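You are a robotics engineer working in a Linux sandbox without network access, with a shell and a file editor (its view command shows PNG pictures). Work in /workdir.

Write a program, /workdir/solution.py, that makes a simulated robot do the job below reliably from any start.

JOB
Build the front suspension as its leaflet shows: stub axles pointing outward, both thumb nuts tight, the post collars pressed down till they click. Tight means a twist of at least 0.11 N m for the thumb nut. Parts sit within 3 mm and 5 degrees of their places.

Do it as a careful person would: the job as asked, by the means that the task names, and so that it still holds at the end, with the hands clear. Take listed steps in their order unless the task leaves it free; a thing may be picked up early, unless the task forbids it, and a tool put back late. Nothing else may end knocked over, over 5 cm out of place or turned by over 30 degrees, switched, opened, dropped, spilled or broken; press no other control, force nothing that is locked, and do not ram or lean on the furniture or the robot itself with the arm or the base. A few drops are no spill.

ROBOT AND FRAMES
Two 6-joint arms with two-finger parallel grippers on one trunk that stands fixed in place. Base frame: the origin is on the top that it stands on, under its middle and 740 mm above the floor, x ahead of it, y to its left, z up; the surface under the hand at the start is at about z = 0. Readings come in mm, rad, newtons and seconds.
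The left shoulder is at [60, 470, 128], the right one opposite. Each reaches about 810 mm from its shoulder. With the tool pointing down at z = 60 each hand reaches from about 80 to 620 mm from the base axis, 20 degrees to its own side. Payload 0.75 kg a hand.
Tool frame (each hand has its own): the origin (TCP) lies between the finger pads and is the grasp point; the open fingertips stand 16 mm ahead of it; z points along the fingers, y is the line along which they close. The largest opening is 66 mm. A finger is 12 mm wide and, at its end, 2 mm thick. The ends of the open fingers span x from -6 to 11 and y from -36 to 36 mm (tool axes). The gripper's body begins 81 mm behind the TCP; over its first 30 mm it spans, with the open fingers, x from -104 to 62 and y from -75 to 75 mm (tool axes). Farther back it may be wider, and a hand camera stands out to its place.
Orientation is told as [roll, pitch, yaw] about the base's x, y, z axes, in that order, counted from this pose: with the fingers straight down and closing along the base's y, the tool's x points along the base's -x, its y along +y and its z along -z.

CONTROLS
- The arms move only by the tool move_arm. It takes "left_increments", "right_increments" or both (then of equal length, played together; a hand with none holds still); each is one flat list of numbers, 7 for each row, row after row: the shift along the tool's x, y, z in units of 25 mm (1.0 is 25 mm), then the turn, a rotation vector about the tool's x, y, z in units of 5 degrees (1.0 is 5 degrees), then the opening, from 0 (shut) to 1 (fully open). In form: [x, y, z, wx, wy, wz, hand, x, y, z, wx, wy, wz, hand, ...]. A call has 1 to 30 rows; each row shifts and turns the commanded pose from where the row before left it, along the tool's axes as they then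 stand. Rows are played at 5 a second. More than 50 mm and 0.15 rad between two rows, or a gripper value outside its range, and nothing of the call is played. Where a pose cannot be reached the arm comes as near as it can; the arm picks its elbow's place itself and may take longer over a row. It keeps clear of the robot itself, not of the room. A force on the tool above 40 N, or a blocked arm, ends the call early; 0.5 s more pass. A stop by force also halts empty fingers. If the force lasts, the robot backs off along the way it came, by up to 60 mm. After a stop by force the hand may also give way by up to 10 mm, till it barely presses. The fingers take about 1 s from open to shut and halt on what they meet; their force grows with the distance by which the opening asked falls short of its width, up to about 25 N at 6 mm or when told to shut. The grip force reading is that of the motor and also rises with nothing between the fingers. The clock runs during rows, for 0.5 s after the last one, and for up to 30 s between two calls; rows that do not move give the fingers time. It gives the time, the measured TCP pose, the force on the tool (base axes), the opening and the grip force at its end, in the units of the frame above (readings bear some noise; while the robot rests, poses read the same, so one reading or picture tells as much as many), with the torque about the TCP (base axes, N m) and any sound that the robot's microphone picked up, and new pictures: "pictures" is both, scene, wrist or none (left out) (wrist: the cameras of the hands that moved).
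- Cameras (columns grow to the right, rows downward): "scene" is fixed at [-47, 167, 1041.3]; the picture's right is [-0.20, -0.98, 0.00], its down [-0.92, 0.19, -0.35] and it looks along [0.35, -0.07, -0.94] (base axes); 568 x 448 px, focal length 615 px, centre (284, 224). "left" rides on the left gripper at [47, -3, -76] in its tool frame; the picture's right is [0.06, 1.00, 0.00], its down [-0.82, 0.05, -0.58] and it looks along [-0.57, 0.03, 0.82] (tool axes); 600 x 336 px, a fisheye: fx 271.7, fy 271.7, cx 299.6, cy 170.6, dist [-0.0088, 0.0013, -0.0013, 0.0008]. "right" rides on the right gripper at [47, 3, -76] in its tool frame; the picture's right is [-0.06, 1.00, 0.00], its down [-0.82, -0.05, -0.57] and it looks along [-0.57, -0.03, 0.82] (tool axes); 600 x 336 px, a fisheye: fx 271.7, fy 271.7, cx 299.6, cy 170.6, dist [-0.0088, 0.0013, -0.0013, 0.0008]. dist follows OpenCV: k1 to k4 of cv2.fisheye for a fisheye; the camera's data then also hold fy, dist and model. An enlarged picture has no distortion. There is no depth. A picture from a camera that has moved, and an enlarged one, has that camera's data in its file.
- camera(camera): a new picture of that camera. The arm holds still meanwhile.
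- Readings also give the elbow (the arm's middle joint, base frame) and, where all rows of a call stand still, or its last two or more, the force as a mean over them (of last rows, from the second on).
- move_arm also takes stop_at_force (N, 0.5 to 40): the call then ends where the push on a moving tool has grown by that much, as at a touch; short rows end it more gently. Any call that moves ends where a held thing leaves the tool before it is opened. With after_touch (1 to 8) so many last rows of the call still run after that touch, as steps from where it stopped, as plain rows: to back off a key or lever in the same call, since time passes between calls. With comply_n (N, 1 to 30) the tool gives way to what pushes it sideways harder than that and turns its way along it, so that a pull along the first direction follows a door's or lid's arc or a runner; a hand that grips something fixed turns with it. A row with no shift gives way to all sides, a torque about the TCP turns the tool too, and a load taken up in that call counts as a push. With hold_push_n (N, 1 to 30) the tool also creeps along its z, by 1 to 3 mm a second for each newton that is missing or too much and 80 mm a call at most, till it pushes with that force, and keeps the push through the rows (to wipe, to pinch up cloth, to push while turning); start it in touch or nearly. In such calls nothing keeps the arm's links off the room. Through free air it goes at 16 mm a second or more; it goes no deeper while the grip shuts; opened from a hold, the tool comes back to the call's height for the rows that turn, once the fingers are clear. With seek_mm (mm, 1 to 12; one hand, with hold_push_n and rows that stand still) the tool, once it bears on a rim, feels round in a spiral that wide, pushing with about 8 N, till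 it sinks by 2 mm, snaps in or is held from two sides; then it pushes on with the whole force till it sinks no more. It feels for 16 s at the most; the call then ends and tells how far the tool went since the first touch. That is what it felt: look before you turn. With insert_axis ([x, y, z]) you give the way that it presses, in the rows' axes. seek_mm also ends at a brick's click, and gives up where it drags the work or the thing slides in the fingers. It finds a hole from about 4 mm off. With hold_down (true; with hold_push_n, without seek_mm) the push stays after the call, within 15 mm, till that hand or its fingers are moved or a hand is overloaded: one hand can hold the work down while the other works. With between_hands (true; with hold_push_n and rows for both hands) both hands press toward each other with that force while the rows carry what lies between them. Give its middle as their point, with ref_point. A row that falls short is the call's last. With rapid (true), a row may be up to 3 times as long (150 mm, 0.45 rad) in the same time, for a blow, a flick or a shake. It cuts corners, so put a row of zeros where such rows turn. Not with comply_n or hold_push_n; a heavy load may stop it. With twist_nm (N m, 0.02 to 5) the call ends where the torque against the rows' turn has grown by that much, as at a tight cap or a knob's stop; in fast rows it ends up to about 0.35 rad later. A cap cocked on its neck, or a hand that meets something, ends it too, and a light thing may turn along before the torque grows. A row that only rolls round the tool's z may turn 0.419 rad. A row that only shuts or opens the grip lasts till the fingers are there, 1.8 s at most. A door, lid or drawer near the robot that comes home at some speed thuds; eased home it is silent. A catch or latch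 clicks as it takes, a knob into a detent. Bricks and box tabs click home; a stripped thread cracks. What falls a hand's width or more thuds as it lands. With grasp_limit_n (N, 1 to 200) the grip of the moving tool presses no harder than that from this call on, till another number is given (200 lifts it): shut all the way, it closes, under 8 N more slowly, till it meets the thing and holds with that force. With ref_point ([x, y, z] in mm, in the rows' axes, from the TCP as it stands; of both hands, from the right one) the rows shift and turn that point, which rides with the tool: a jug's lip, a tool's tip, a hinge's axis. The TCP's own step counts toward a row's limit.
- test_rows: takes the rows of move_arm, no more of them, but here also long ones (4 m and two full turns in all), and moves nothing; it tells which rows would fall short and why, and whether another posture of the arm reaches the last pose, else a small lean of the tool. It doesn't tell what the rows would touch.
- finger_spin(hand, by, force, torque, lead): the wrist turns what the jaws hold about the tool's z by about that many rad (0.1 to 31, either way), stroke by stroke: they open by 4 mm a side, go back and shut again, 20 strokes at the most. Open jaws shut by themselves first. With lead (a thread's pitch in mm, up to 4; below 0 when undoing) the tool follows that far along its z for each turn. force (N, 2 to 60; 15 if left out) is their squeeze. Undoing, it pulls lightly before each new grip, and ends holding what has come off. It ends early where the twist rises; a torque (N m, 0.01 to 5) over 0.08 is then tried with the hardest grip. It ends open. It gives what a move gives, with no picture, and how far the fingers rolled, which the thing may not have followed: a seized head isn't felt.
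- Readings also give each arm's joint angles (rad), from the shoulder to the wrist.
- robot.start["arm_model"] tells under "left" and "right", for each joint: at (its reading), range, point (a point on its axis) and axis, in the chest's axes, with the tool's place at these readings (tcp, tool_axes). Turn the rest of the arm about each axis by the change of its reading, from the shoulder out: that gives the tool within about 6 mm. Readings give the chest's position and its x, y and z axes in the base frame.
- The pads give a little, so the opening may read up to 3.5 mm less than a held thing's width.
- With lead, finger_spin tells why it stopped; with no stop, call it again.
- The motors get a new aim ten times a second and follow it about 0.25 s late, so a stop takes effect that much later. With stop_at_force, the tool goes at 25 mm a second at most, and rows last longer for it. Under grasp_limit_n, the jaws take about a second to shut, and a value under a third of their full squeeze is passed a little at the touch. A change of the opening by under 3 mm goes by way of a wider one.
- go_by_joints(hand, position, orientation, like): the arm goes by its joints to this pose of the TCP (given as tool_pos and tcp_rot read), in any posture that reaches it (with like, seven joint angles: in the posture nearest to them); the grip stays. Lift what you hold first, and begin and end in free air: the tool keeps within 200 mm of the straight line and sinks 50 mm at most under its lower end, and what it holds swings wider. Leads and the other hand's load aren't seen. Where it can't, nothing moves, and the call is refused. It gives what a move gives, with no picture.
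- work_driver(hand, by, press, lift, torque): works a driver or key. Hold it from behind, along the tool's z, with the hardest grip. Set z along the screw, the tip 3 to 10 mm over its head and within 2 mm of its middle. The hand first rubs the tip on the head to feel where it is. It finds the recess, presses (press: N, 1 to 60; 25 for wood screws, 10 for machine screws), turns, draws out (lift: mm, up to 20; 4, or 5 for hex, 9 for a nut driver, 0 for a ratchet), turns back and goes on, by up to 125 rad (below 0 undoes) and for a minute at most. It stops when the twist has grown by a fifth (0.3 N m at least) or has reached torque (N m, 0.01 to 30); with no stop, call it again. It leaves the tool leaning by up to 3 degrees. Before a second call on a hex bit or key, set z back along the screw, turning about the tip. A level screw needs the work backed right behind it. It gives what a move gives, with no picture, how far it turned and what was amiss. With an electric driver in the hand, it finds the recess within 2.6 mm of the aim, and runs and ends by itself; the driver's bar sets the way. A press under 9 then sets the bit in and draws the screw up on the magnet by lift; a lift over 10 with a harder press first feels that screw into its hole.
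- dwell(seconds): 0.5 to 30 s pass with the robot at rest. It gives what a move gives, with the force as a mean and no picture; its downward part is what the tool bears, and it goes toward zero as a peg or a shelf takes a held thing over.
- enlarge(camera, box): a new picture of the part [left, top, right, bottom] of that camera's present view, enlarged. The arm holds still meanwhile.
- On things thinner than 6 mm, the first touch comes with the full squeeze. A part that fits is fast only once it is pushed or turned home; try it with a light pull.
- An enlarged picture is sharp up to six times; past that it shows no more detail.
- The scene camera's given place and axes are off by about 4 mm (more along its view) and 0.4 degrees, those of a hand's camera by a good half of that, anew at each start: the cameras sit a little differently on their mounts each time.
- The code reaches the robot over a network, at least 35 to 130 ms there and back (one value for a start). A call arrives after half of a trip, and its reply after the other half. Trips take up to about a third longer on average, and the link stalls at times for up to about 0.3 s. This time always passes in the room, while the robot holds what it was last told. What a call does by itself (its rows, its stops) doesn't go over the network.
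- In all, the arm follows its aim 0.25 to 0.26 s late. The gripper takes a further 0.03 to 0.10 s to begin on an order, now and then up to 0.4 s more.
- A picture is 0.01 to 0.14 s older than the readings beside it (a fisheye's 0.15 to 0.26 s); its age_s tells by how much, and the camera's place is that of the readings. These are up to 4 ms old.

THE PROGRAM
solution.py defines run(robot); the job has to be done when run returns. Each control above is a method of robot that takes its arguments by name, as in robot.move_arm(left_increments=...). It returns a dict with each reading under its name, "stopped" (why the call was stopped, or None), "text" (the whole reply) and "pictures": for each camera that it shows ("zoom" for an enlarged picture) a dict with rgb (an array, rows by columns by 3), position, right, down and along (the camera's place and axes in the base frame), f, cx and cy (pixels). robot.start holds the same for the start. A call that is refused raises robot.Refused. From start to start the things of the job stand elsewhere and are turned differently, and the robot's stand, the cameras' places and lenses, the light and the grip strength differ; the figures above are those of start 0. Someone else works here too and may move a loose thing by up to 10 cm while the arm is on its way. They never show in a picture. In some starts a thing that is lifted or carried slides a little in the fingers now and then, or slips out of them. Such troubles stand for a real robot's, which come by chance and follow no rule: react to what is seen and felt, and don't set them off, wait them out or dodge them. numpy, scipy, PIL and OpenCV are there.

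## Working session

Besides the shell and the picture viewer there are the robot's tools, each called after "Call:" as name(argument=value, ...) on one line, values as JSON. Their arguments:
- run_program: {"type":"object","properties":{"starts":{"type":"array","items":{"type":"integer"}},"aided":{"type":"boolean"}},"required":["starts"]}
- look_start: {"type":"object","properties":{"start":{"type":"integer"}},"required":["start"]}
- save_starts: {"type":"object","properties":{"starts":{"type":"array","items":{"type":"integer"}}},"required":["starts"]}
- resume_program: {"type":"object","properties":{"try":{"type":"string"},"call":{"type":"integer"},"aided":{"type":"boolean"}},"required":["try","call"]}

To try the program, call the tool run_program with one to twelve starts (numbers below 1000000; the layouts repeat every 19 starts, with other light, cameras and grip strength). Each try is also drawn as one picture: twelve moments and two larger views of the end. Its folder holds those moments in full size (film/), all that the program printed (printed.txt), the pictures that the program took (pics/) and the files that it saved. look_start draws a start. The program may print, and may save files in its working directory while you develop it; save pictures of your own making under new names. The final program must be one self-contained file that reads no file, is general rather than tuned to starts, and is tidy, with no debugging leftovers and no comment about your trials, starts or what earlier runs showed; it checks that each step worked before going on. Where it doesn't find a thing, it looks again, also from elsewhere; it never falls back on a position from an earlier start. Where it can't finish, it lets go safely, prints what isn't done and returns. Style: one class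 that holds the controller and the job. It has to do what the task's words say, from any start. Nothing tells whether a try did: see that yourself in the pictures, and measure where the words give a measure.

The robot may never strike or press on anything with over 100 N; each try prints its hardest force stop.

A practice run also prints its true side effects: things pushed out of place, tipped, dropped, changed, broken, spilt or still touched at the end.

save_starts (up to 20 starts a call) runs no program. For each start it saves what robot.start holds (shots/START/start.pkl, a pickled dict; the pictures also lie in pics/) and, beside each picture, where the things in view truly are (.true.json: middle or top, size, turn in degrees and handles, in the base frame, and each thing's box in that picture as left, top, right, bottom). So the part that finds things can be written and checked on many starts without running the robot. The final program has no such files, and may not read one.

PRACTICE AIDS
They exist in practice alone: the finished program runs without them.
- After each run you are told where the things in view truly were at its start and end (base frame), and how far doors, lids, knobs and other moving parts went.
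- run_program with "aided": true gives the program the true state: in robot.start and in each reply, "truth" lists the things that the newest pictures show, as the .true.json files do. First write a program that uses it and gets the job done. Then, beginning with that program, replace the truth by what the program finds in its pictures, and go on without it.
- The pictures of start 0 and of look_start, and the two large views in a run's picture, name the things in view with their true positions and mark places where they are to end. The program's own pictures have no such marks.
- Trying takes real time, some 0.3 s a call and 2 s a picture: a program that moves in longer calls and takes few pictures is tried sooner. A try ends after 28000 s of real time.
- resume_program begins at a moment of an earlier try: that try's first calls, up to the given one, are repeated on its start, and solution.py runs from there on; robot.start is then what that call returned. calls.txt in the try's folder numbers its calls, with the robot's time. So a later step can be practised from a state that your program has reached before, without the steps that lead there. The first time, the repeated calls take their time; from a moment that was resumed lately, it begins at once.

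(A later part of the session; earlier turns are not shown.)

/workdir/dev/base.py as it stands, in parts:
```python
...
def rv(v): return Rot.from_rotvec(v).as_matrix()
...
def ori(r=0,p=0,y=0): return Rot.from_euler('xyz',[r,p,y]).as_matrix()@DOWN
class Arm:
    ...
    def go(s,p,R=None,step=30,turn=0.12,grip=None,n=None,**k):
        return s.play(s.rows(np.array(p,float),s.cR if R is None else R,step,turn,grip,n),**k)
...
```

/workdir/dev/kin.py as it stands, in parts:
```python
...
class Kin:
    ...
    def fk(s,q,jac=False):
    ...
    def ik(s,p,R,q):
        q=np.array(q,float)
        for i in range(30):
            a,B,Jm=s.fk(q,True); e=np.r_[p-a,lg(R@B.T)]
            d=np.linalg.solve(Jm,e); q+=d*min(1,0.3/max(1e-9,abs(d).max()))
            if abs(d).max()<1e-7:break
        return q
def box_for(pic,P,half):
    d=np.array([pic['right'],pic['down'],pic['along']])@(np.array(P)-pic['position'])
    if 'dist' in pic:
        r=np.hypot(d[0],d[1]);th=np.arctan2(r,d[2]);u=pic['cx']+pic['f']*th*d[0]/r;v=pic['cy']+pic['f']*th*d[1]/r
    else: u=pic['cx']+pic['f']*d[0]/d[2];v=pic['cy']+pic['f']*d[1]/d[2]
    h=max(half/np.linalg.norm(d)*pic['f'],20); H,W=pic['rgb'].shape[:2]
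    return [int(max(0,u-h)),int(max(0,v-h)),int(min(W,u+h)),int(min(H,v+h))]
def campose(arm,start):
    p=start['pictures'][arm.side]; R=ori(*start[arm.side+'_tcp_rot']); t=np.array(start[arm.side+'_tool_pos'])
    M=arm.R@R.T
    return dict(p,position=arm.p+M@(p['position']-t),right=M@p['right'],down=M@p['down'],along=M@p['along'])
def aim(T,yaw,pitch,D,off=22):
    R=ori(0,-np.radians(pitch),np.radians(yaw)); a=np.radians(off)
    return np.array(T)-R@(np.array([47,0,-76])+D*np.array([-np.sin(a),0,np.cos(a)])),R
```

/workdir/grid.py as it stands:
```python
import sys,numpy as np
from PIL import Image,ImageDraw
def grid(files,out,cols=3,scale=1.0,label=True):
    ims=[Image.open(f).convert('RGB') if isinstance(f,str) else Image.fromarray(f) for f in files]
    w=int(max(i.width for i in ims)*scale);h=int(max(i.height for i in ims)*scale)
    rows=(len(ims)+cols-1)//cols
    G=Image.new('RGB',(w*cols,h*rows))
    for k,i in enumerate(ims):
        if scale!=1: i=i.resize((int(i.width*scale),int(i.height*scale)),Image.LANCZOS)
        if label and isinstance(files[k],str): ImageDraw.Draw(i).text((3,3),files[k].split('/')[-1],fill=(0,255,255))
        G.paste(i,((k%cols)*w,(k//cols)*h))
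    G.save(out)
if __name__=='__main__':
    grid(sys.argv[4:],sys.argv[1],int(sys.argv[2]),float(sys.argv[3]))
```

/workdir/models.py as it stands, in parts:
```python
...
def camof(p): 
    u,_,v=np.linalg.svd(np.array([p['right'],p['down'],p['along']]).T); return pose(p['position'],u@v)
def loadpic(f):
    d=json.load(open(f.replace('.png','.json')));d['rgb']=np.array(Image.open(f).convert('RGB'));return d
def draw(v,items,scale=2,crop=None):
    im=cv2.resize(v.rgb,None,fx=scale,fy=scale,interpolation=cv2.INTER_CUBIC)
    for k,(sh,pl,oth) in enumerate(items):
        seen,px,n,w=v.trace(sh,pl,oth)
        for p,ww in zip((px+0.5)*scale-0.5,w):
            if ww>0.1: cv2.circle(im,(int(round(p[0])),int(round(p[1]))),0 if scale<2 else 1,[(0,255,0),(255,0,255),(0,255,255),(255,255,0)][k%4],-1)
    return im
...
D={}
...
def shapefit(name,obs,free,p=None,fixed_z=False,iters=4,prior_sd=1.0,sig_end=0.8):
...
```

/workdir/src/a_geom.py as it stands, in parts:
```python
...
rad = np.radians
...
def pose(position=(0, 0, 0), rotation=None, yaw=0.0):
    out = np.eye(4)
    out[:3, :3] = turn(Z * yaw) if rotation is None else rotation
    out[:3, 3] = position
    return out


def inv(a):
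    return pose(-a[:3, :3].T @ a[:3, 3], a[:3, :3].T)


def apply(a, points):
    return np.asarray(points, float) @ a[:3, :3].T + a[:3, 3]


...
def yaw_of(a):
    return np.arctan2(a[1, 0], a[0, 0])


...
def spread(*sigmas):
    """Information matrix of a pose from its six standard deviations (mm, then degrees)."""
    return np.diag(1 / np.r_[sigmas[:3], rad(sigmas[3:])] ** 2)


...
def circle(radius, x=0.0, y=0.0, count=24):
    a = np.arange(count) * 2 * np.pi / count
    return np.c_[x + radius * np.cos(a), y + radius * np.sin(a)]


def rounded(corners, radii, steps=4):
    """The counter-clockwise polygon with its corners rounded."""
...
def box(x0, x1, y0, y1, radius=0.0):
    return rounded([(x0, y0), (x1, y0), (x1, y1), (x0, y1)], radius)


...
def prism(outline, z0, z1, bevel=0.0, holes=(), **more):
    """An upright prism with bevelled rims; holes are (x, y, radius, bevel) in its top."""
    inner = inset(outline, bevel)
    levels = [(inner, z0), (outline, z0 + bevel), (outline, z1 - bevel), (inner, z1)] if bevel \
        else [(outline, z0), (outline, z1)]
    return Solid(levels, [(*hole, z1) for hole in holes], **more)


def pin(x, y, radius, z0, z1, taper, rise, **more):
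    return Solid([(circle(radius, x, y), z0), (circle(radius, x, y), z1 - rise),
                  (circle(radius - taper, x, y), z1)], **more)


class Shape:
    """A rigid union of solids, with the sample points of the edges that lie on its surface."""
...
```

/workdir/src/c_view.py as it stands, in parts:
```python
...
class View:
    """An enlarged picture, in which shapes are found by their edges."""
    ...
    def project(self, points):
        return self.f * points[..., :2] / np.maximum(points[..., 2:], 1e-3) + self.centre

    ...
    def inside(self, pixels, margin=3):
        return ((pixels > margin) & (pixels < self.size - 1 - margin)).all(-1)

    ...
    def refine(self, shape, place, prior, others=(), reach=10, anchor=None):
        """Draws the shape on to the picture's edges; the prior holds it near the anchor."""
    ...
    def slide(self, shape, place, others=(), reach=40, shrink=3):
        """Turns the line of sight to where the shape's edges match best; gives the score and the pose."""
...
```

View /workdir/tmp/a.png

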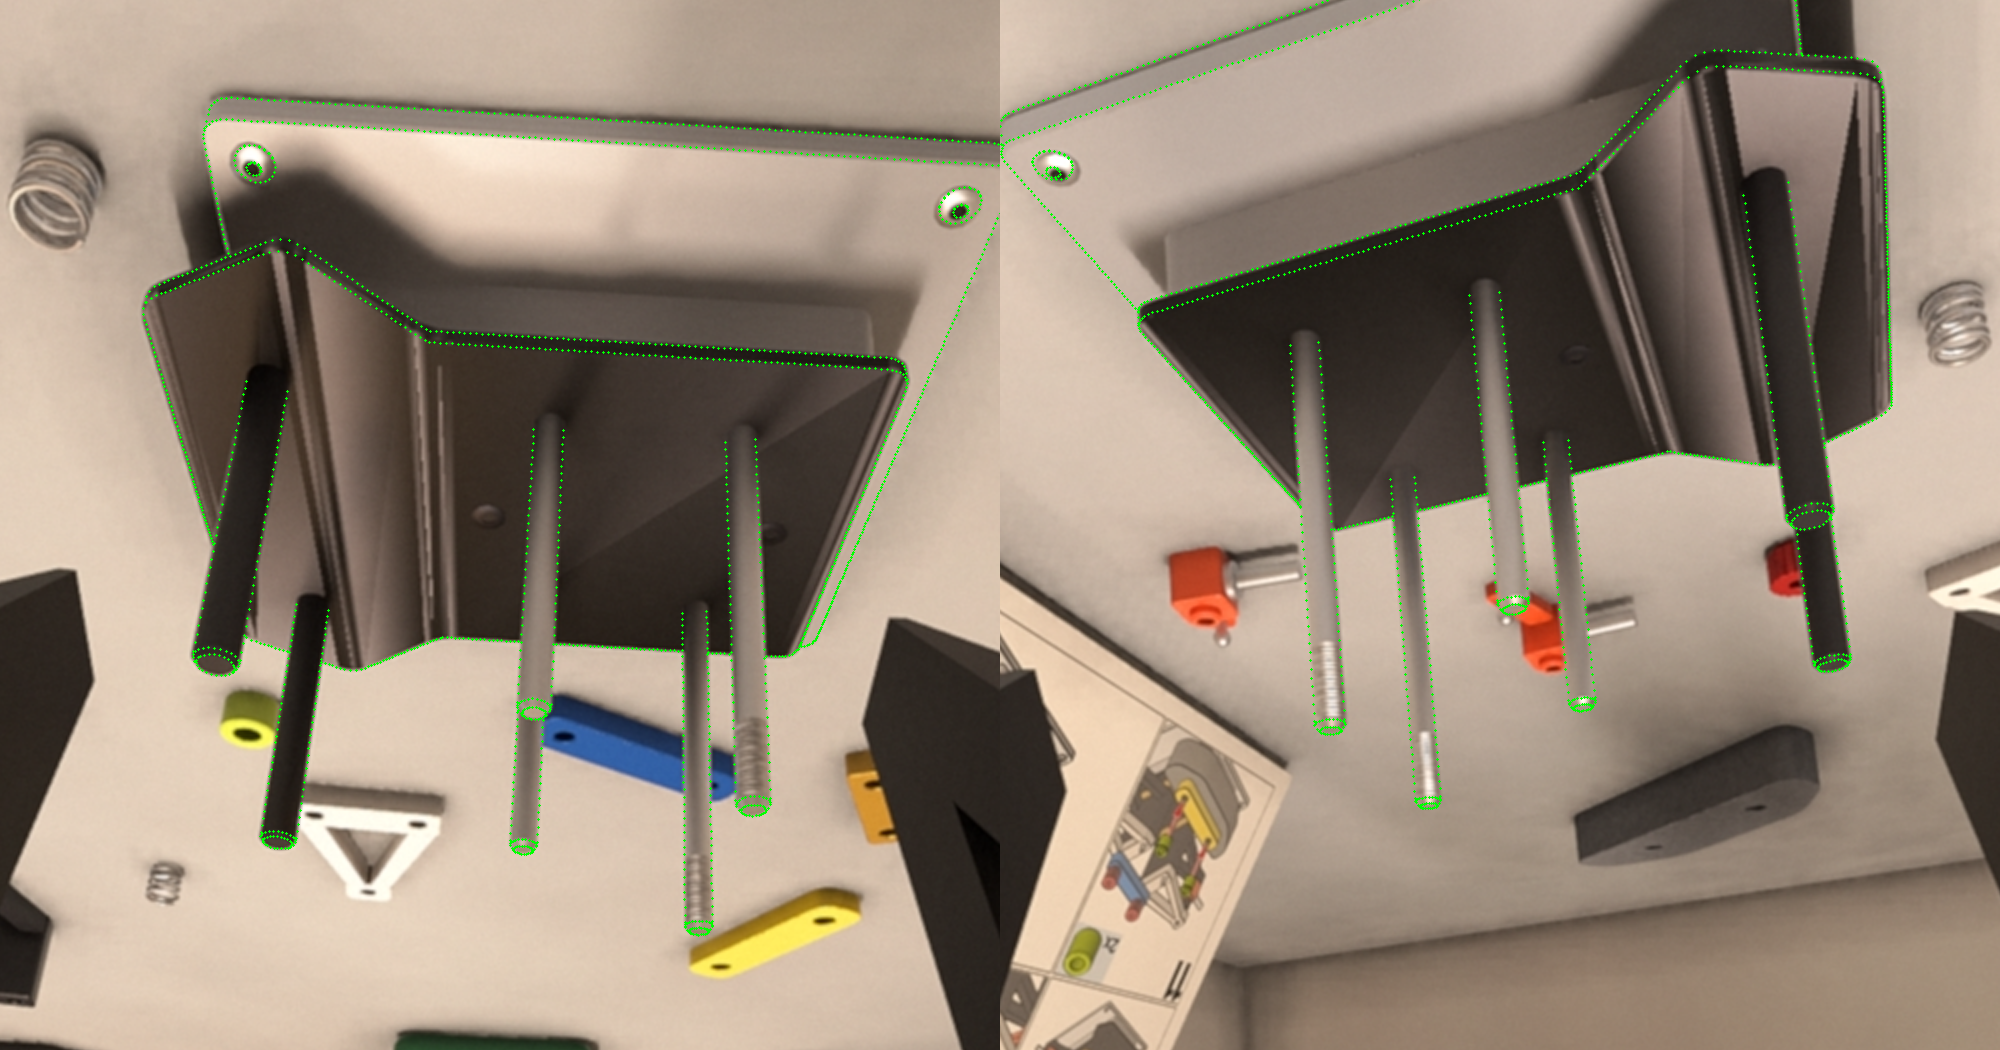

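```bash
cd /workdir; cat > fit_p.py <<'E'
from models import *
from grid import grid
import re,sys
T0=json.load(open('shots/0/pics/000_scene.true.json'))['things']
T2={}
for f in glob.glob('shots/2/pics/*.true.json'):
    for t in json.load(open(f))['things']:T2[t['name'],t['centre'][0]]=t
T2=list(T2.values())
key={'riser block':'riser','lower wishbone':'lower','left steering block':'steerL','right steering block':'steerR','kingpin spring':'spring','upper wishbone':'upper','cross brace':'brace','foam bumper':'foam','bumper plate':'plate','thumb nut':'nut','post collar':'collar'}
pics=[(loadpic(f),T0) for f in sorted(glob.glob('runs/005_start0/pics/*zoom.png'))]+[(l[5],T0) for l in pickle.load(open('runs/006_start0/log.pkl','rb'))]+[(l[5],T2) for l in pickle.load(open('runs/006_start2/log.pkl','rb')) if l[0] in('lower wishbone','kingpin spring','thumb nut')]
SH={k:D[k][0](D[k][1]) for k in D if k!='chassis'}
OBS={k:[] for k in SH}
for p,T in pics:
    v=View(p);C=inv(camof(p))
    for t in T:
        k=key[t['name']];sh=SH[k];c=apply(C,t['centre'])
        if c[2]<50 or not v.inside(v.project(c),60) or v.f/c[2]<(2.3 if k in('foam',) else 3.3 if k not in('nut','spring','collar') else 6): continue
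        best=[]
        for y in ([0] if k in('nut','spring','collar') else [0,90,180,270]):
            W=pose(t['centre'],yaw=rad(t['yaw']+y))@pose(-sh.middle)
            sc,pl=v.slide(sh,C@W,reach=int(0.13*v.f),shrink=max(3,int(v.f/250)))
            best.append((sc,y,pl))
        sc,y,pl=max(best,key=lambda b:b[0])
        for r in (24,14,8):
            f=v.refine(sh,pl,spread(10,10,10,3,3,5),reach=r);pl=f.place
        print(k,y,round(sc,2),round(f.quality,2),round(v.f/c[2],1))
        if f.quality>0.35: OBS[k].append(dict(v=v,pl=pl,prior=spread(10,10,10,3,3,5),p=p))
pickle.dump({k:[dict(o,v=None) for o in os] for k,os in OBS.items()},open('tmp/obs.pkl','wb'))
E
python3 fit_p.py | xargs -n5 echo | column -c 200
cat > fit_q.py <<'E'
from models import *
from grid import grid
import sys
OBS=pickle.load(open('tmp/obs.pkl','rb'))
fix=dict(riser=['hx'],brace=['hx'],plate=['hx'],upper=['hx'],lower=['hx'],collar=['r'],nut=['h','bv','hb'],spring=['h','bv','hb'],foam=[],steerL=['al'])
ims=[]
for k in sys.argv[1:]:
    obs=OBS[k]
    if k=='steerL': obs=obs+[dict(o,mk=D['steerR'][0]) for o in OBS['steerR']]
    for o in obs:o['v']=View(o['p'])
    p=shapefit(k,obs,[a for a in D[k][1] if a not in fix[k]],iters=7)
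    for o in obs[:3]:
        sh=o.get('mk',D[k][0])(p);v=o['v'];px=v.project(apply(o['pl'],sh.corners));c=(px.min(0)+px.max(0))/2;h=np.ptp(px,axis=0).max()/2+15
        s=max(1,int(np.ceil(300/h)));im=draw(v,[(sh,o['pl'],())],s)
        ims.append(np.array(Image.fromarray(im).crop(tuple(np.r_[c-h,c+h]*s)).resize((600,600),Image.LANCZOS)))
grid(ims,'tmp/a.png',3)
E
python3 fit_q.py upper lower steerL
```

```text
upper Q [0.62 0.69]
   l=23.00(±0.04), w=7.00(±0.02), r=1.77(±0.10), h=7.37(±0.18), bv=-0.00(±0.02), hr=2.79(±0.02), hb=-0.00(±0.02), e=8.00(±0.03), k=58.04(±0.08), er=5.22(±0.10), eh=8.23(±0.35), kr=2.55(±0.02), a0=19.03(±0.03), a1=3.11(±0.04), aw=7.84(±0.03), az0=0.82(±0.37), az1=7.21(±0.24)
lower Q [0.61 0.52 0.51]
   l=23.00(±0.03), w=6.86(±0.01), r=1.61(±0.07), h=35.11(±0.08), bv=0.02(±0.01), hr=2.87(±0.02), hb=0.00(±0.02), e=7.70(±0.02), k=57.79(±0.08), er=3.74(±0.09), eh=8.84(±0.08), kr=2.02(±0.02), a0=18.96(±0.03), a1=3.25(±0.03), aw=7.50(±0.02), az0=0.19(±0.07), az1=8.43(±0.06), kz=46.30(±0.14), kt=0.80(±0.04), kh=0.99(±0.14)
steerL Q [0.61]
   w=6.23(±0.03), r=1.23(±0.07), h=13.60(±0.55), bv=-0.00(±0.01), br=3.86(±0.03), bz=14.67(±0.58), bb=0.69(±0.03), hr=2.19(±0.03), hb=0.03(±0.04), az=6.95(±0.44), fr=4.67(±0.05), fl=8.52(±0.04), ar=2.32(±0.02), y0=0.11(±0.04), x1=28.43(±0.53), y1=-6.24(±0.15), aw=7.39(±0.07), cr=1.67(±0.64), z0=6.00(±1.00), z1=9.77(±0.94), sr=1.89(±0.11), sx=26.17(±0.40), sy=-5.32(±0.18), sz=14.76(±0.93)bash: column: command not found
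xargs: echo: terminated by signal 13
```

View /workdir/tmp/a.png

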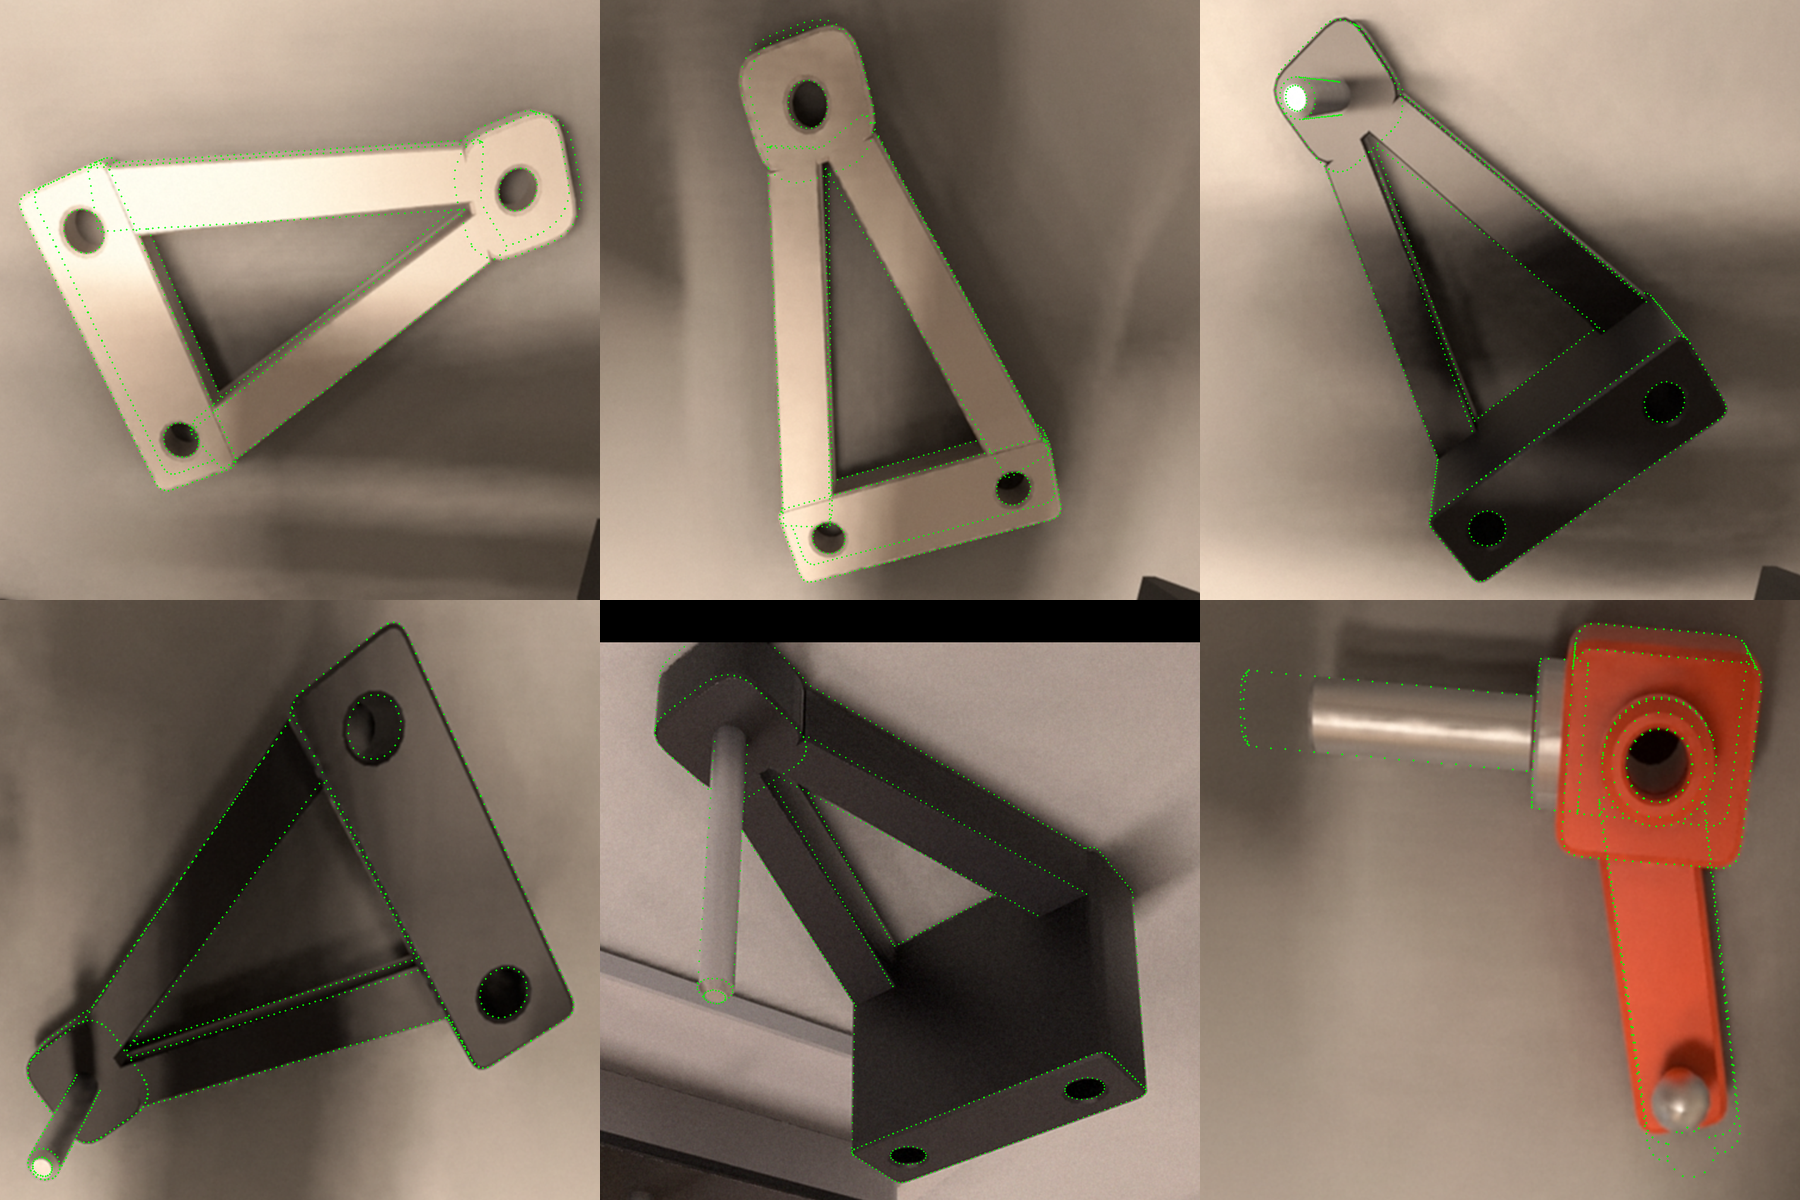

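```bash
cd /workdir; cat dev/base.py dev/kin.py > solution.py; cat >> solution.py <<'E'
def run(robot):
    t0=time.time()
    L=Arm(robot,'left');Rr=Arm(robot,'right');K=Kin(robot.start,'left')
    log=[]
    def snap(a,P,half,tag='',extra=None):
        r=robot.enlarge(camera=a.side,box=box_for(campose(a,robot.start),P,half))
        log.append((tag,a.side,a.cp.copy(),a.cR.copy(),{k:v for k,v in a.r.items() if k!='pictures'},r['pictures']['zoom'],extra))
    Rr.go([300,-400,300],ori())
    if abs(robot.start['left_tool_pos'][0]-333.8)<1:
        for n,a,ys in (('right steering block',L,(-40,-110,-170)),('upper wishbone',L,(-100,-150)),('lower wishbone',L,(-50,-110)),('riser block',L,(-60,-110)),('thumb nut',L,(-50,-100)),('post collar',L,(-10,-90)),('kingpin spring',L,(-20,-90)),('foam bumper',L,(0,-60,40)),('cross brace',Rr,(30,90)),('bumper plate',Rr,(0,80))):
            for yaw,pitch in [(ys[0],5)]+[(y,25) for y in ys]:
                T=robot.move_arm(**{a.side+'_increments':[0,0,0,0,0,0,1]})['truth']
                T=[t for t in T if t['name']==n] or [t for t in robot.start['truth'] if t['name']==n]
                t=max(T,key=lambda t:t['centre'][1]);c=t['centre'];big=max(t['size'])
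                p,R=aim(c,yaw,pitch,135+(big>50)*15+(big>100)*40+25*(t['size'][2]>40),24)
                a.go([a.cp[0],a.cp[1],170]); a.go([p[0],p[1],170],R);a.go(p);snap(a,c,big*0.5+12,n,t)
        Rr.go([300,-400,300],ori());L.go([L.cp[0],L.cp[1],170]);L.go([250,200,200],ori(0,0.5,0))
        for g in (1,0.6,0.3,0.1):
            L.go(L.cp,grip=g,n=6);r=robot.enlarge(camera='left',box=[180,60,420,300]);log.append(('finger','left',L.cp,L.cR,L.r,r['pictures']['zoom'],None))
    else:
        rng=np.random.default_rng(1);C=np.array([352,107,30.])
        for k in range(26):
            yaw=-170+k*10
            p,R=aim(C+rng.uniform(-25,25,3)*[1,1,0],yaw,0,rng.uniform(175,240),15)
            R=rv(rng.normal(0,0.04,3))@R
            L.go(p,R);snap(L,C,85,'c')
        L.go([350,110,150],ori(0,0,-0.3));q=K.ik(L.cp,L.cR,L.q[J])
        for j,st in ((0,8),(1,40),(2,22),(3,14),(4,14),(5,14)):
            for sg in (1,1,-2,-1,1):
                q[j]+=sg*st*1e-3;L.go(*K.fk(q));snap(L,C,85,'j%d'%j)
        for p,yaw in (([200,250,140],-40),([150,100,140],0),([330,330,140],-90),([450,260,140],-120),([250,-20,140],50)):
            L.go(p,ori(0,0,np.radians(yaw)));snap(L,C,95,'far')
    pickle.dump((robot.start,log),open('log.pkl','wb'))
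    print('wall',t0,time.time()-t0)
E
```

```text
(no output)
```

Call:
run_program(starts=[0,2,5,7,13], aided=true)

```text
start 0: the program ran to its end; ended at 211 s after 172 calls; force stops 0; side effects: none; picture: runs/007_start0/film.png
truly, at the start (base frame, mm): riser block middle [455.0, -25.0, 4.0], turned -156.0 degrees; lower wishbone middle [97.0, 193.0, 23.0], turned -140.0 degrees; left steering block middle [449.0, 202.0, 9.0], turned -7.0 degrees; kingpin spring middle [272.0, 158.0, 6.0], turned 146.0 degrees; upper wishbone middle [241.0, 309.0, 4.0], turned 114.0 degrees; riser block middle [167.0, 46.0, 4.0], turned 73.0 degrees; lower wishbone middle [147.0, -146.0, 23.0], turned 80.0 degrees; right steering block middle [376.0, 252.0, 9.0], turned -177.0 degrees; kingpin spring middle [225.0, -118.0, 6.0], turned 126.0 degrees; upper wishbone middle [301.0, -81.0, 4.0], turned -94.0 degrees; cross brace middle [382.0, -6.0, 4.0], turned 152.0 degrees; foam bumper middle [364.0, 453.0, 11.0], turned -143.0 degrees; bumper plate middle [447.0, -138.0, 4.0], turned 63.0 degrees; thumb nut middle [311.0, 254.0, 6.0], turned 179.0 degrees; post collar middle [233.0, 127.0, 5.0], turned 0.0 degrees; thumb nut middle [213.0, -5.0, 6.0], turned -18.0 degrees
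truly, at the end (base frame, mm): riser block middle [455.0, -25.0, 4.0], turned -156.0 degrees; lower wishbone middle [97.0, 193.0, 23.0], turned -140.0 degrees; left steering block middle [449.0, 202.0, 9.0], turned -7.0 degrees; kingpin spring middle [272.0, 158.0, 6.0], turned 146.0 degrees; upper wishbone middle [241.0, 309.0, 4.0], turned 114.0 degrees; riser block middle [167.0, 46.0, 4.0], turned 73.0 degrees; lower wishbone middle [147.0, -146.0, 23.0], turned 80.0 degrees; right steering block middle [376.0, 252.0, 9.0], turned -177.0 degrees; kingpin spring middle [225.0, -118.0, 6.0], turned 126.0 degrees; upper wishbone middle [301.0, -81.0, 4.0], turned -94.0 degrees; cross brace middle [382.0, -6.0, 4.0], turned 152.0 degrees; foam bumper middle [364.0, 453.0, 11.0], turned -143.0 degrees; bumper plate middle [447.0, -138.0, 4.0], turned 63.0 degrees; thumb nut middle [311.0, 254.0, 6.0], turned 179.0 degrees; post collar middle [233.0, 127.0, 5.0], turned 0.0 degrees; thumb nut middle [213.0, -5.0, 6.0], turned -18.0 degrees
wall 1798002210.842354 226.20223021507263

start 2: the program ran to its end; ended at 80 s after 124 calls; force stops 0; side effects: none; picture: runs/007_start2/film.png
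truly, at the start (base frame, mm): riser block middle [266.0, 117.0, 4.0], turned 97.0 degrees; lower wishbone middle [355.0, 218.0, 23.0], turned 158.0 degrees; left steering block middle [166.0, 111.0, 9.0], turned 115.0 degrees; kingpin spring middle [236.0, 205.0, 6.0], turned 102.0 degrees; upper wishbone middle [316.0, 359.0, 4.0], turned 63.0 degrees; riser block middle [164.0, -37.0, 4.0], turned -20.0 degrees; lower wishbone middle [136.0, -125.0, 23.0], turned 99.0 degrees; right steering block middle [419.0, -73.0, 9.0], turned 110.0 degrees; kingpin spring middle [265.0, 16.0, 6.0], turned -48.0 degrees; upper wishbone middle [343.0, -164.0, 4.0], turned -94.0 degrees; cross brace middle [454.0, -209.0, 4.0], turned 86.0 degrees; foam bumper middle [441.0, 272.0, 11.0], turned -82.0 degrees; bumper plate middle [306.0, -37.0, 4.0], turned 12.0 degrees; thumb nut middle [211.0, 260.0, 6.0], turned -87.0 degrees; post collar middle [222.0, 44.0, 5.0], turned -105.0 degrees; thumb nut middle [182.0, 41.0, 6.0], turned -27.0 degrees
truly, at the end (base frame, mm): riser block middle [266.0, 117.0, 4.0], turned 97.0 degrees; lower wishbone middle [355.0, 218.0, 23.0], turned 158.0 degrees; left steering block middle [166.0, 111.0, 9.0], turned 115.0 degrees; kingpin spring middle [236.0, 205.0, 6.0], turned 102.0 degrees; upper wishbone middle [316.0, 359.0, 4.0], turned 63.0 degrees; riser block middle [164.0, -37.0, 4.0], turned -20.0 degrees; lower wishbone middle [136.0, -125.0, 23.0], turned 99.0 degrees; right steering block middle [419.0, -73.0, 9.0], turned 110.0 degrees; kingpin spring middle [265.0, 16.0, 6.0], turned -48.0 degrees; upper wishbone middle [343.0, -164.0, 4.0], turned -94.0 degrees; cross brace middle [454.0, -209.0, 4.0], turned 86.0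 degrees; foam bumper middle [441.0, 272.0, 11.0], turned -82.0 degrees; bumper plate middle [306.0, -37.0, 4.0], turned 12.0 degrees; thumb nut middle [211.0, 260.0, 6.0], turned -87.0 degrees; post collar middle [222.0, 44.0, 5.0], turned -105.0 degrees; thumb nut middle [182.0, 41.0, 6.0], turned -27.0 degrees
wall 1798002211.8121045 177.28594613075256

start 5: the program ran to its end; ended at 81 s after 124 calls; force stops 0; side effects: none; picture: runs/007_start5/film.png
truly, at the start (base frame, mm): riser block middle [373.0, 160.0, 4.0], turned 20.0 degrees; lower wishbone middle [169.0, 284.0, 23.0], turned -168.0 degrees; left steering block middle [107.0, 128.0, 9.0], turned 49.0 degrees; kingpin spring middle [389.0, -68.0, 6.0], turned 109.0 degrees; upper wishbone middle [354.0, 262.0, 4.0], turned 58.0 degrees; riser block middle [211.0, -251.0, 4.0], turned 171.0 degrees; lower wishbone middle [264.0, 109.0, 23.0], turned -139.0 degrees; right steering block middle [335.0, -175.0, 9.0], turned -171.0 degrees; kingpin spring middle [175.0, 148.0, 6.0], turned 177.0 degrees; upper wishbone middle [326.0, -272.0, 4.0], turned -59.0 degrees; cross brace middle [457.0, -231.0, 4.0], turned 170.0 degrees; foam bumper middle [316.0, 392.0, 11.0], turned -161.0 degrees; bumper plate middle [462.0, -334.0, 4.0], turned -149.0 degrees; thumb nut middle [61.0, 68.0, 6.0], turned -23.0 degrees; post collar middle [177.0, -76.0, 5.0], turned -58.0 degrees; thumb nut middle [233.0, -131.0, 6.0], turned -178.0 degrees
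truly, at the end (base frame, mm): riser block middle [373.0, 160.0, 4.0], turned 20.0 degrees; lower wishbone middle [169.0, 284.0, 23.0], turned -168.0 degrees; left steering block middle [107.0, 128.0, 9.0], turned 49.0 degrees; kingpin spring middle [389.0, -68.0, 6.0], turned 109.0 degrees; upper wishbone middle [354.0, 262.0, 4.0], turned 58.0 degrees; riser block middle [211.0, -251.0, 4.0], turned 171.0 degrees; lower wishbone middle [264.0, 109.0, 23.0], turned -139.0 degrees; right steering block middle [335.0, -175.0, 9.0], turned -171.0 degrees; kingpin spring middle [175.0, 148.0, 6.0], turned 177.0 degrees; upper wishbone middle [326.0, -272.0, 4.0], turned -59.0 degrees; cross brace middle [457.0, -231.0, 4.0], turned 170.0 degrees; foam bumper middle [316.0, 392.0, 11.0], turned -161.0 degrees; bumper plate middle [462.0, -334.0, 4.0], turned -149.0 degrees; thumb nut middle [61.0, 68.0, 6.0], turned -23.0 degrees; post collar middle [177.0, -76.0, 5.0], turned -58.0 degrees; thumb nut middle [233.0, -131.0, 6.0], turned -178.0 degrees
wall 1798002231.1727319 155.03272652626038

start 7: the program ran to its end; ended at 81 s after 124 calls; force stops 0; side effects: none; picture: runs/007_start7/film.png
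truly, at the start (base frame, mm): riser block middle [269.0, 125.0, 4.0], turned 120.0 degrees; lower wishbone middle [455.0, -40.0, 23.0], turned -99.0 degrees; left steering block middle [386.0, -70.0, 9.0], turned -114.0 degrees; kingpin spring middle [307.0, 303.0, 6.0], turned -159.0 degrees; upper wishbone middle [314.0, 204.0, 4.0], turned 122.0 degrees; riser block middle [165.0, -27.0, 4.0], turned -48.0 degrees; lower wishbone middle [171.0, -168.0, 23.0], turned 160.0 degrees; right steering block middle [326.0, -135.0, 9.0], turned -89.0 degrees; kingpin spring middle [300.0, -85.0, 6.0], turned 12.0 degrees; upper wishbone middle [347.0, -244.0, 4.0], turned -89.0 degrees; cross brace middle [441.0, -184.0, 4.0], turned -158.0 degrees; foam bumper middle [418.0, 379.0, 11.0], turned -150.0 degrees; bumper plate middle [394.0, 130.0, 4.0], turned -3.0 degrees; thumb nut middle [203.0, 217.0, 6.0], turned -65.0 degrees; post collar middle [220.0, 90.0, 5.0], turned 143.0 degrees; thumb nut middle [235.0, -100.0, 6.0], turned -89.0 degrees
truly, at the end (base frame, mm): riser block middle [269.0, 125.0, 4.0], turned 120.0 degrees; lower wishbone middle [455.0, -40.0, 23.0], turned -99.0 degrees; left steering block middle [386.0, -70.0, 9.0], turned -114.0 degrees; kingpin spring middle [307.0, 303.0, 6.0], turned -159.0 degrees; upper wishbone middle [314.0, 204.0, 4.0], turned 122.0 degrees; riser block middle [165.0, -27.0, 4.0], turned -48.0 degrees; lower wishbone middle [171.0, -168.0, 23.0], turned 160.0 degrees; right steering block middle [326.0, -135.0, 9.0], turned -89.0 degrees; kingpin spring middle [300.0, -85.0, 6.0], turned 12.0 degrees; upper wishbone middle [347.0, -244.0, 4.0], turned -89.0 degrees; cross brace middle [441.0, -184.0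, 4.0], turned -158.0 degrees; foam bumper middle [418.0, 379.0, 11.0], turned -150.0 degrees; bumper plate middle [394.0, 130.0, 4.0], turned -3.0 degrees; thumb nut middle [203.0, 217.0, 6.0], turned -65.0 degrees; post collar middle [220.0, 90.0, 5.0], turned 143.0 degrees; thumb nut middle [235.0, -100.0, 6.0], turned -89.0 degrees
wall 1798002216.3733294 163.17513346672058

start 13: the program ran to its end; ended at 84 s after 124 calls; force stops 0; side effects: none; picture: runs/007_start13/film.png
truly, at the start (base frame, mm): riser block middle [273.0, 318.0, 4.0], turned 12.0 degrees; lower wishbone middle [326.0, -152.0, 23.0], turned -18.0 degrees; left steering block middle [429.0, 349.0, 9.0], turned -105.0 degrees; kingpin spring middle [519.0, 239.0, 6.0], turned -179.0 degrees; upper wishbone middle [390.0, 206.0, 4.0], turned 73.0 degrees; riser block middle [446.0, -73.0, 4.0], turned 177.0 degrees; lower wishbone middle [233.0, -228.0, 23.0], turned -89.0 degrees; right steering block middle [415.0, -167.0, 9.0], turned -166.0 degrees; kingpin spring middle [371.0, -89.0, 6.0], turned 20.0 degrees; upper wishbone middle [298.0, -260.0, 4.0], turned -93.0 degrees; cross brace middle [222.0, -350.0, 4.0], turned 93.0 degrees; foam bumper middle [87.0, 274.0, 11.0], turned 74.0 degrees; bumper plate middle [413.0, -301.0, 4.0], turned -148.0 degrees; thumb nut middle [291.0, 258.0, 6.0], turned 22.0 degrees; post collar middle [216.0, 96.0, 5.0], turned 29.0 degrees; thumb nut middle [175.0, -20.0, 6.0], turned 95.0 degrees
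truly, at the end (base frame, mm): riser block middle [273.0, 318.0, 4.0], turned 12.0 degrees; lower wishbone middle [326.0, -152.0, 23.0], turned -18.0 degrees; left steering block middle [429.0, 349.0, 9.0], turned -105.0 degrees; kingpin spring middle [519.0, 239.0, 6.0], turned -179.0 degrees; upper wishbone middle [390.0, 206.0, 4.0], turned 73.0 degrees; riser block middle [446.0, -73.0, 4.0], turned 177.0 degrees; lower wishbone middle [233.0, -228.0, 23.0], turned -89.0 degrees; right steering block middle [415.0, -167.0, 9.0], turned -166.0 degrees; kingpin spring middle [371.0, -89.0, 6.0], turned 20.0 degrees; upper wishbone middle [298.0, -260.0, 4.0], turned -93.0 degrees; cross brace middle [222.0, -350.0, 4.0], turned 93.0 degrees; foam bumper middle [87.0, 274.0, 11.0], turned 74.0 degrees; bumper plate middle [413.0, -301.0, 4.0], turned -148.0 degrees; thumb nut middle [291.0, 258.0, 6.0], turned 22.0 degrees; post collar middle [216.0, 96.0, 5.0], turned 29.0 degrees; thumb nut middle [175.0, -20.0, 6.0], turned 95.0 degrees
wall 1798002208.6844296 171.1724979877472
```

```bash
cd /workdir; cat > src/b_shapes.py <<'E'

def chassis_shape():
    solids = [prism(box(-69.6, 50, -61.7, 61.7, 3.6), 0, 4.9),
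              prism(box(-66, 36, -32, 32), 4.9, 20.5, weight=0),
              prism(rounded([(-38, -39.8), (40, -39.8), (40, 39.8), (-38, 39.8)], [0, 3.7, 3.7, 0]), 20.5, 23),
              prism(rounded([(-79.4, -44.2), (-55.9, -55.7), (-35.7, -39.8), (-35.7, 39.8), (-55.9, 55.7),
                             (-79.4, 44.2)], [4.6, 4.6, 0, 0, 4.6, 4.6]), 20.5, 23)]
    for side in (1, -1):
        solids += [pin(-16, 24 * side, 2.47, 22, 79.2, 0.7, 1.0), pin(16, 24 * side, 2.45, 22, 93.1, 0.7, 1.0),
                   pin(-62, 30 * side, 3.29, 22, 77.9, 0.55, 0.8)]
        for x in (-62.5, 43.6):
            solids += [prism(circle(3.0, x, 55.1 * side), 5.0, 5.1, blocks=False, weight=0.4),
                       prism(circle(1.1, x, 55.1 * side, 12), 6.2, 6.3, blocks=False, weight=0.6)]
    return Shape(solids)
E
cat > findch.py <<'E'
from models import *
from grid import grid
exec(open('src/b_shapes.py').read())
sh=chassis_shape();ims=[];out={}
for i in range(19):
    s=pickle.load(open(f'shots/{i}/start.pkl','rb'));p=s['pictures']['scene']
    p=dict(p,rgb=cv2.resize(p['rgb'],None,fx=2,fy=2,interpolation=cv2.INTER_CUBIC),f=p['f']*2,cx=p['cx']*2,cy=p['cy']*2)
    v=View(p);C=camof(p);best=[]
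    for y in range(-20,21,5):
        best.append(v.slide(sh,inv(C)@pose((350,50,0),yaw=rad(y)),reach=110,shrink=2)+(y,))
    sc,pl,y=max(best,key=lambda b:b[0]);W=C@pl;d=W[:3,3]-C[:3,3];W[:3,3]=C[:3,3]-d*C[2,3]/d[2]
    f=v.refine(sh,inv(C)@W,spread(10,10,.01,.01,.01,5),reach=8);W=C@f.place
    print(i,round(sc,2),round(f.quality,2),W[:3,3],np.degrees(yaw_of(W)).round(1),'L %.0f R %.0f'%(np.hypot(W[0,3]-60,W[1,3]-470),np.hypot(W[0,3]-60,W[1,3]+470)))
    c=v.project(apply(f.place,sh.middle));out[i]=W
    ims.append(np.array(Image.fromarray(draw(v,[(sh,f.place,())],1)).crop(tuple(np.r_[c-150,c+150]))))
grid(ims,'tmp/a.png',5);pickle.dump(out,open('tmp/ch.pkl','wb'))
E
python3 findch.py
```

```text
0 0.58 0.6 [364.015 109.099  -0.   ] 0.2 L 472 R 654
1 0.26 0.2 [361.474  -3.467  -0.   ] -0.0 L 561 R 555
2 0.55 0.52 [357.313 108.994  -0.   ] 0.1 L 468 R 651
3 0.62 0.57 [320.11   10.371  -0.   ] 0.2 L 528 R 546
4 0.63 0.55 [316.009  76.423   0.   ] -0.0 L 470 R 603
5 0.59 0.58 [319.097  -0.61   -0.   ] -0.1 L 537 R 536
6 0.5 0.5 [372.992   1.259   0.   ] -0.0 L 564 R 566
7 0.47 0.45 [363.755   9.874  -0.   ] -0.0 L 551 R 568
8 0.58 0.53 [277.355  22.468   0.   ] 0.6 L 498 R 538
9 0.6 0.55 [315.233  24.51   -0.   ] 0.5 L 513 R 556
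10 0.59 0.56 [373.16   25.604  -0.   ] 0.0 L 544 R 586
11 0.47 0.56 [329.433 164.016  -0.   ] -0.3 L 408 R 689
12 0.56 0.55 [322.622  69.191  -0.   ] 0.1 L 479 R 600
13 0.53 0.54 [372.834   6.688   0.   ] -0.0 L 559 R 570
14 0.36 0.33 [410.456  56.64    0.   ] -0.7 L 542 R 633
15 0.27 0.18 [553.862 143.943   0.   ] 1.9 L 592 R 788
16 0.62 0.51 [274.241  -0.037  -0.001] -0.2 L 517 R 516
17 0.59 0.5 [364.969   7.723  -0.   ] -0.0 L 554 R 567
18 0.44 0.41 [254.714   8.441  -0.   ] 0.3 L 501 R 517
```

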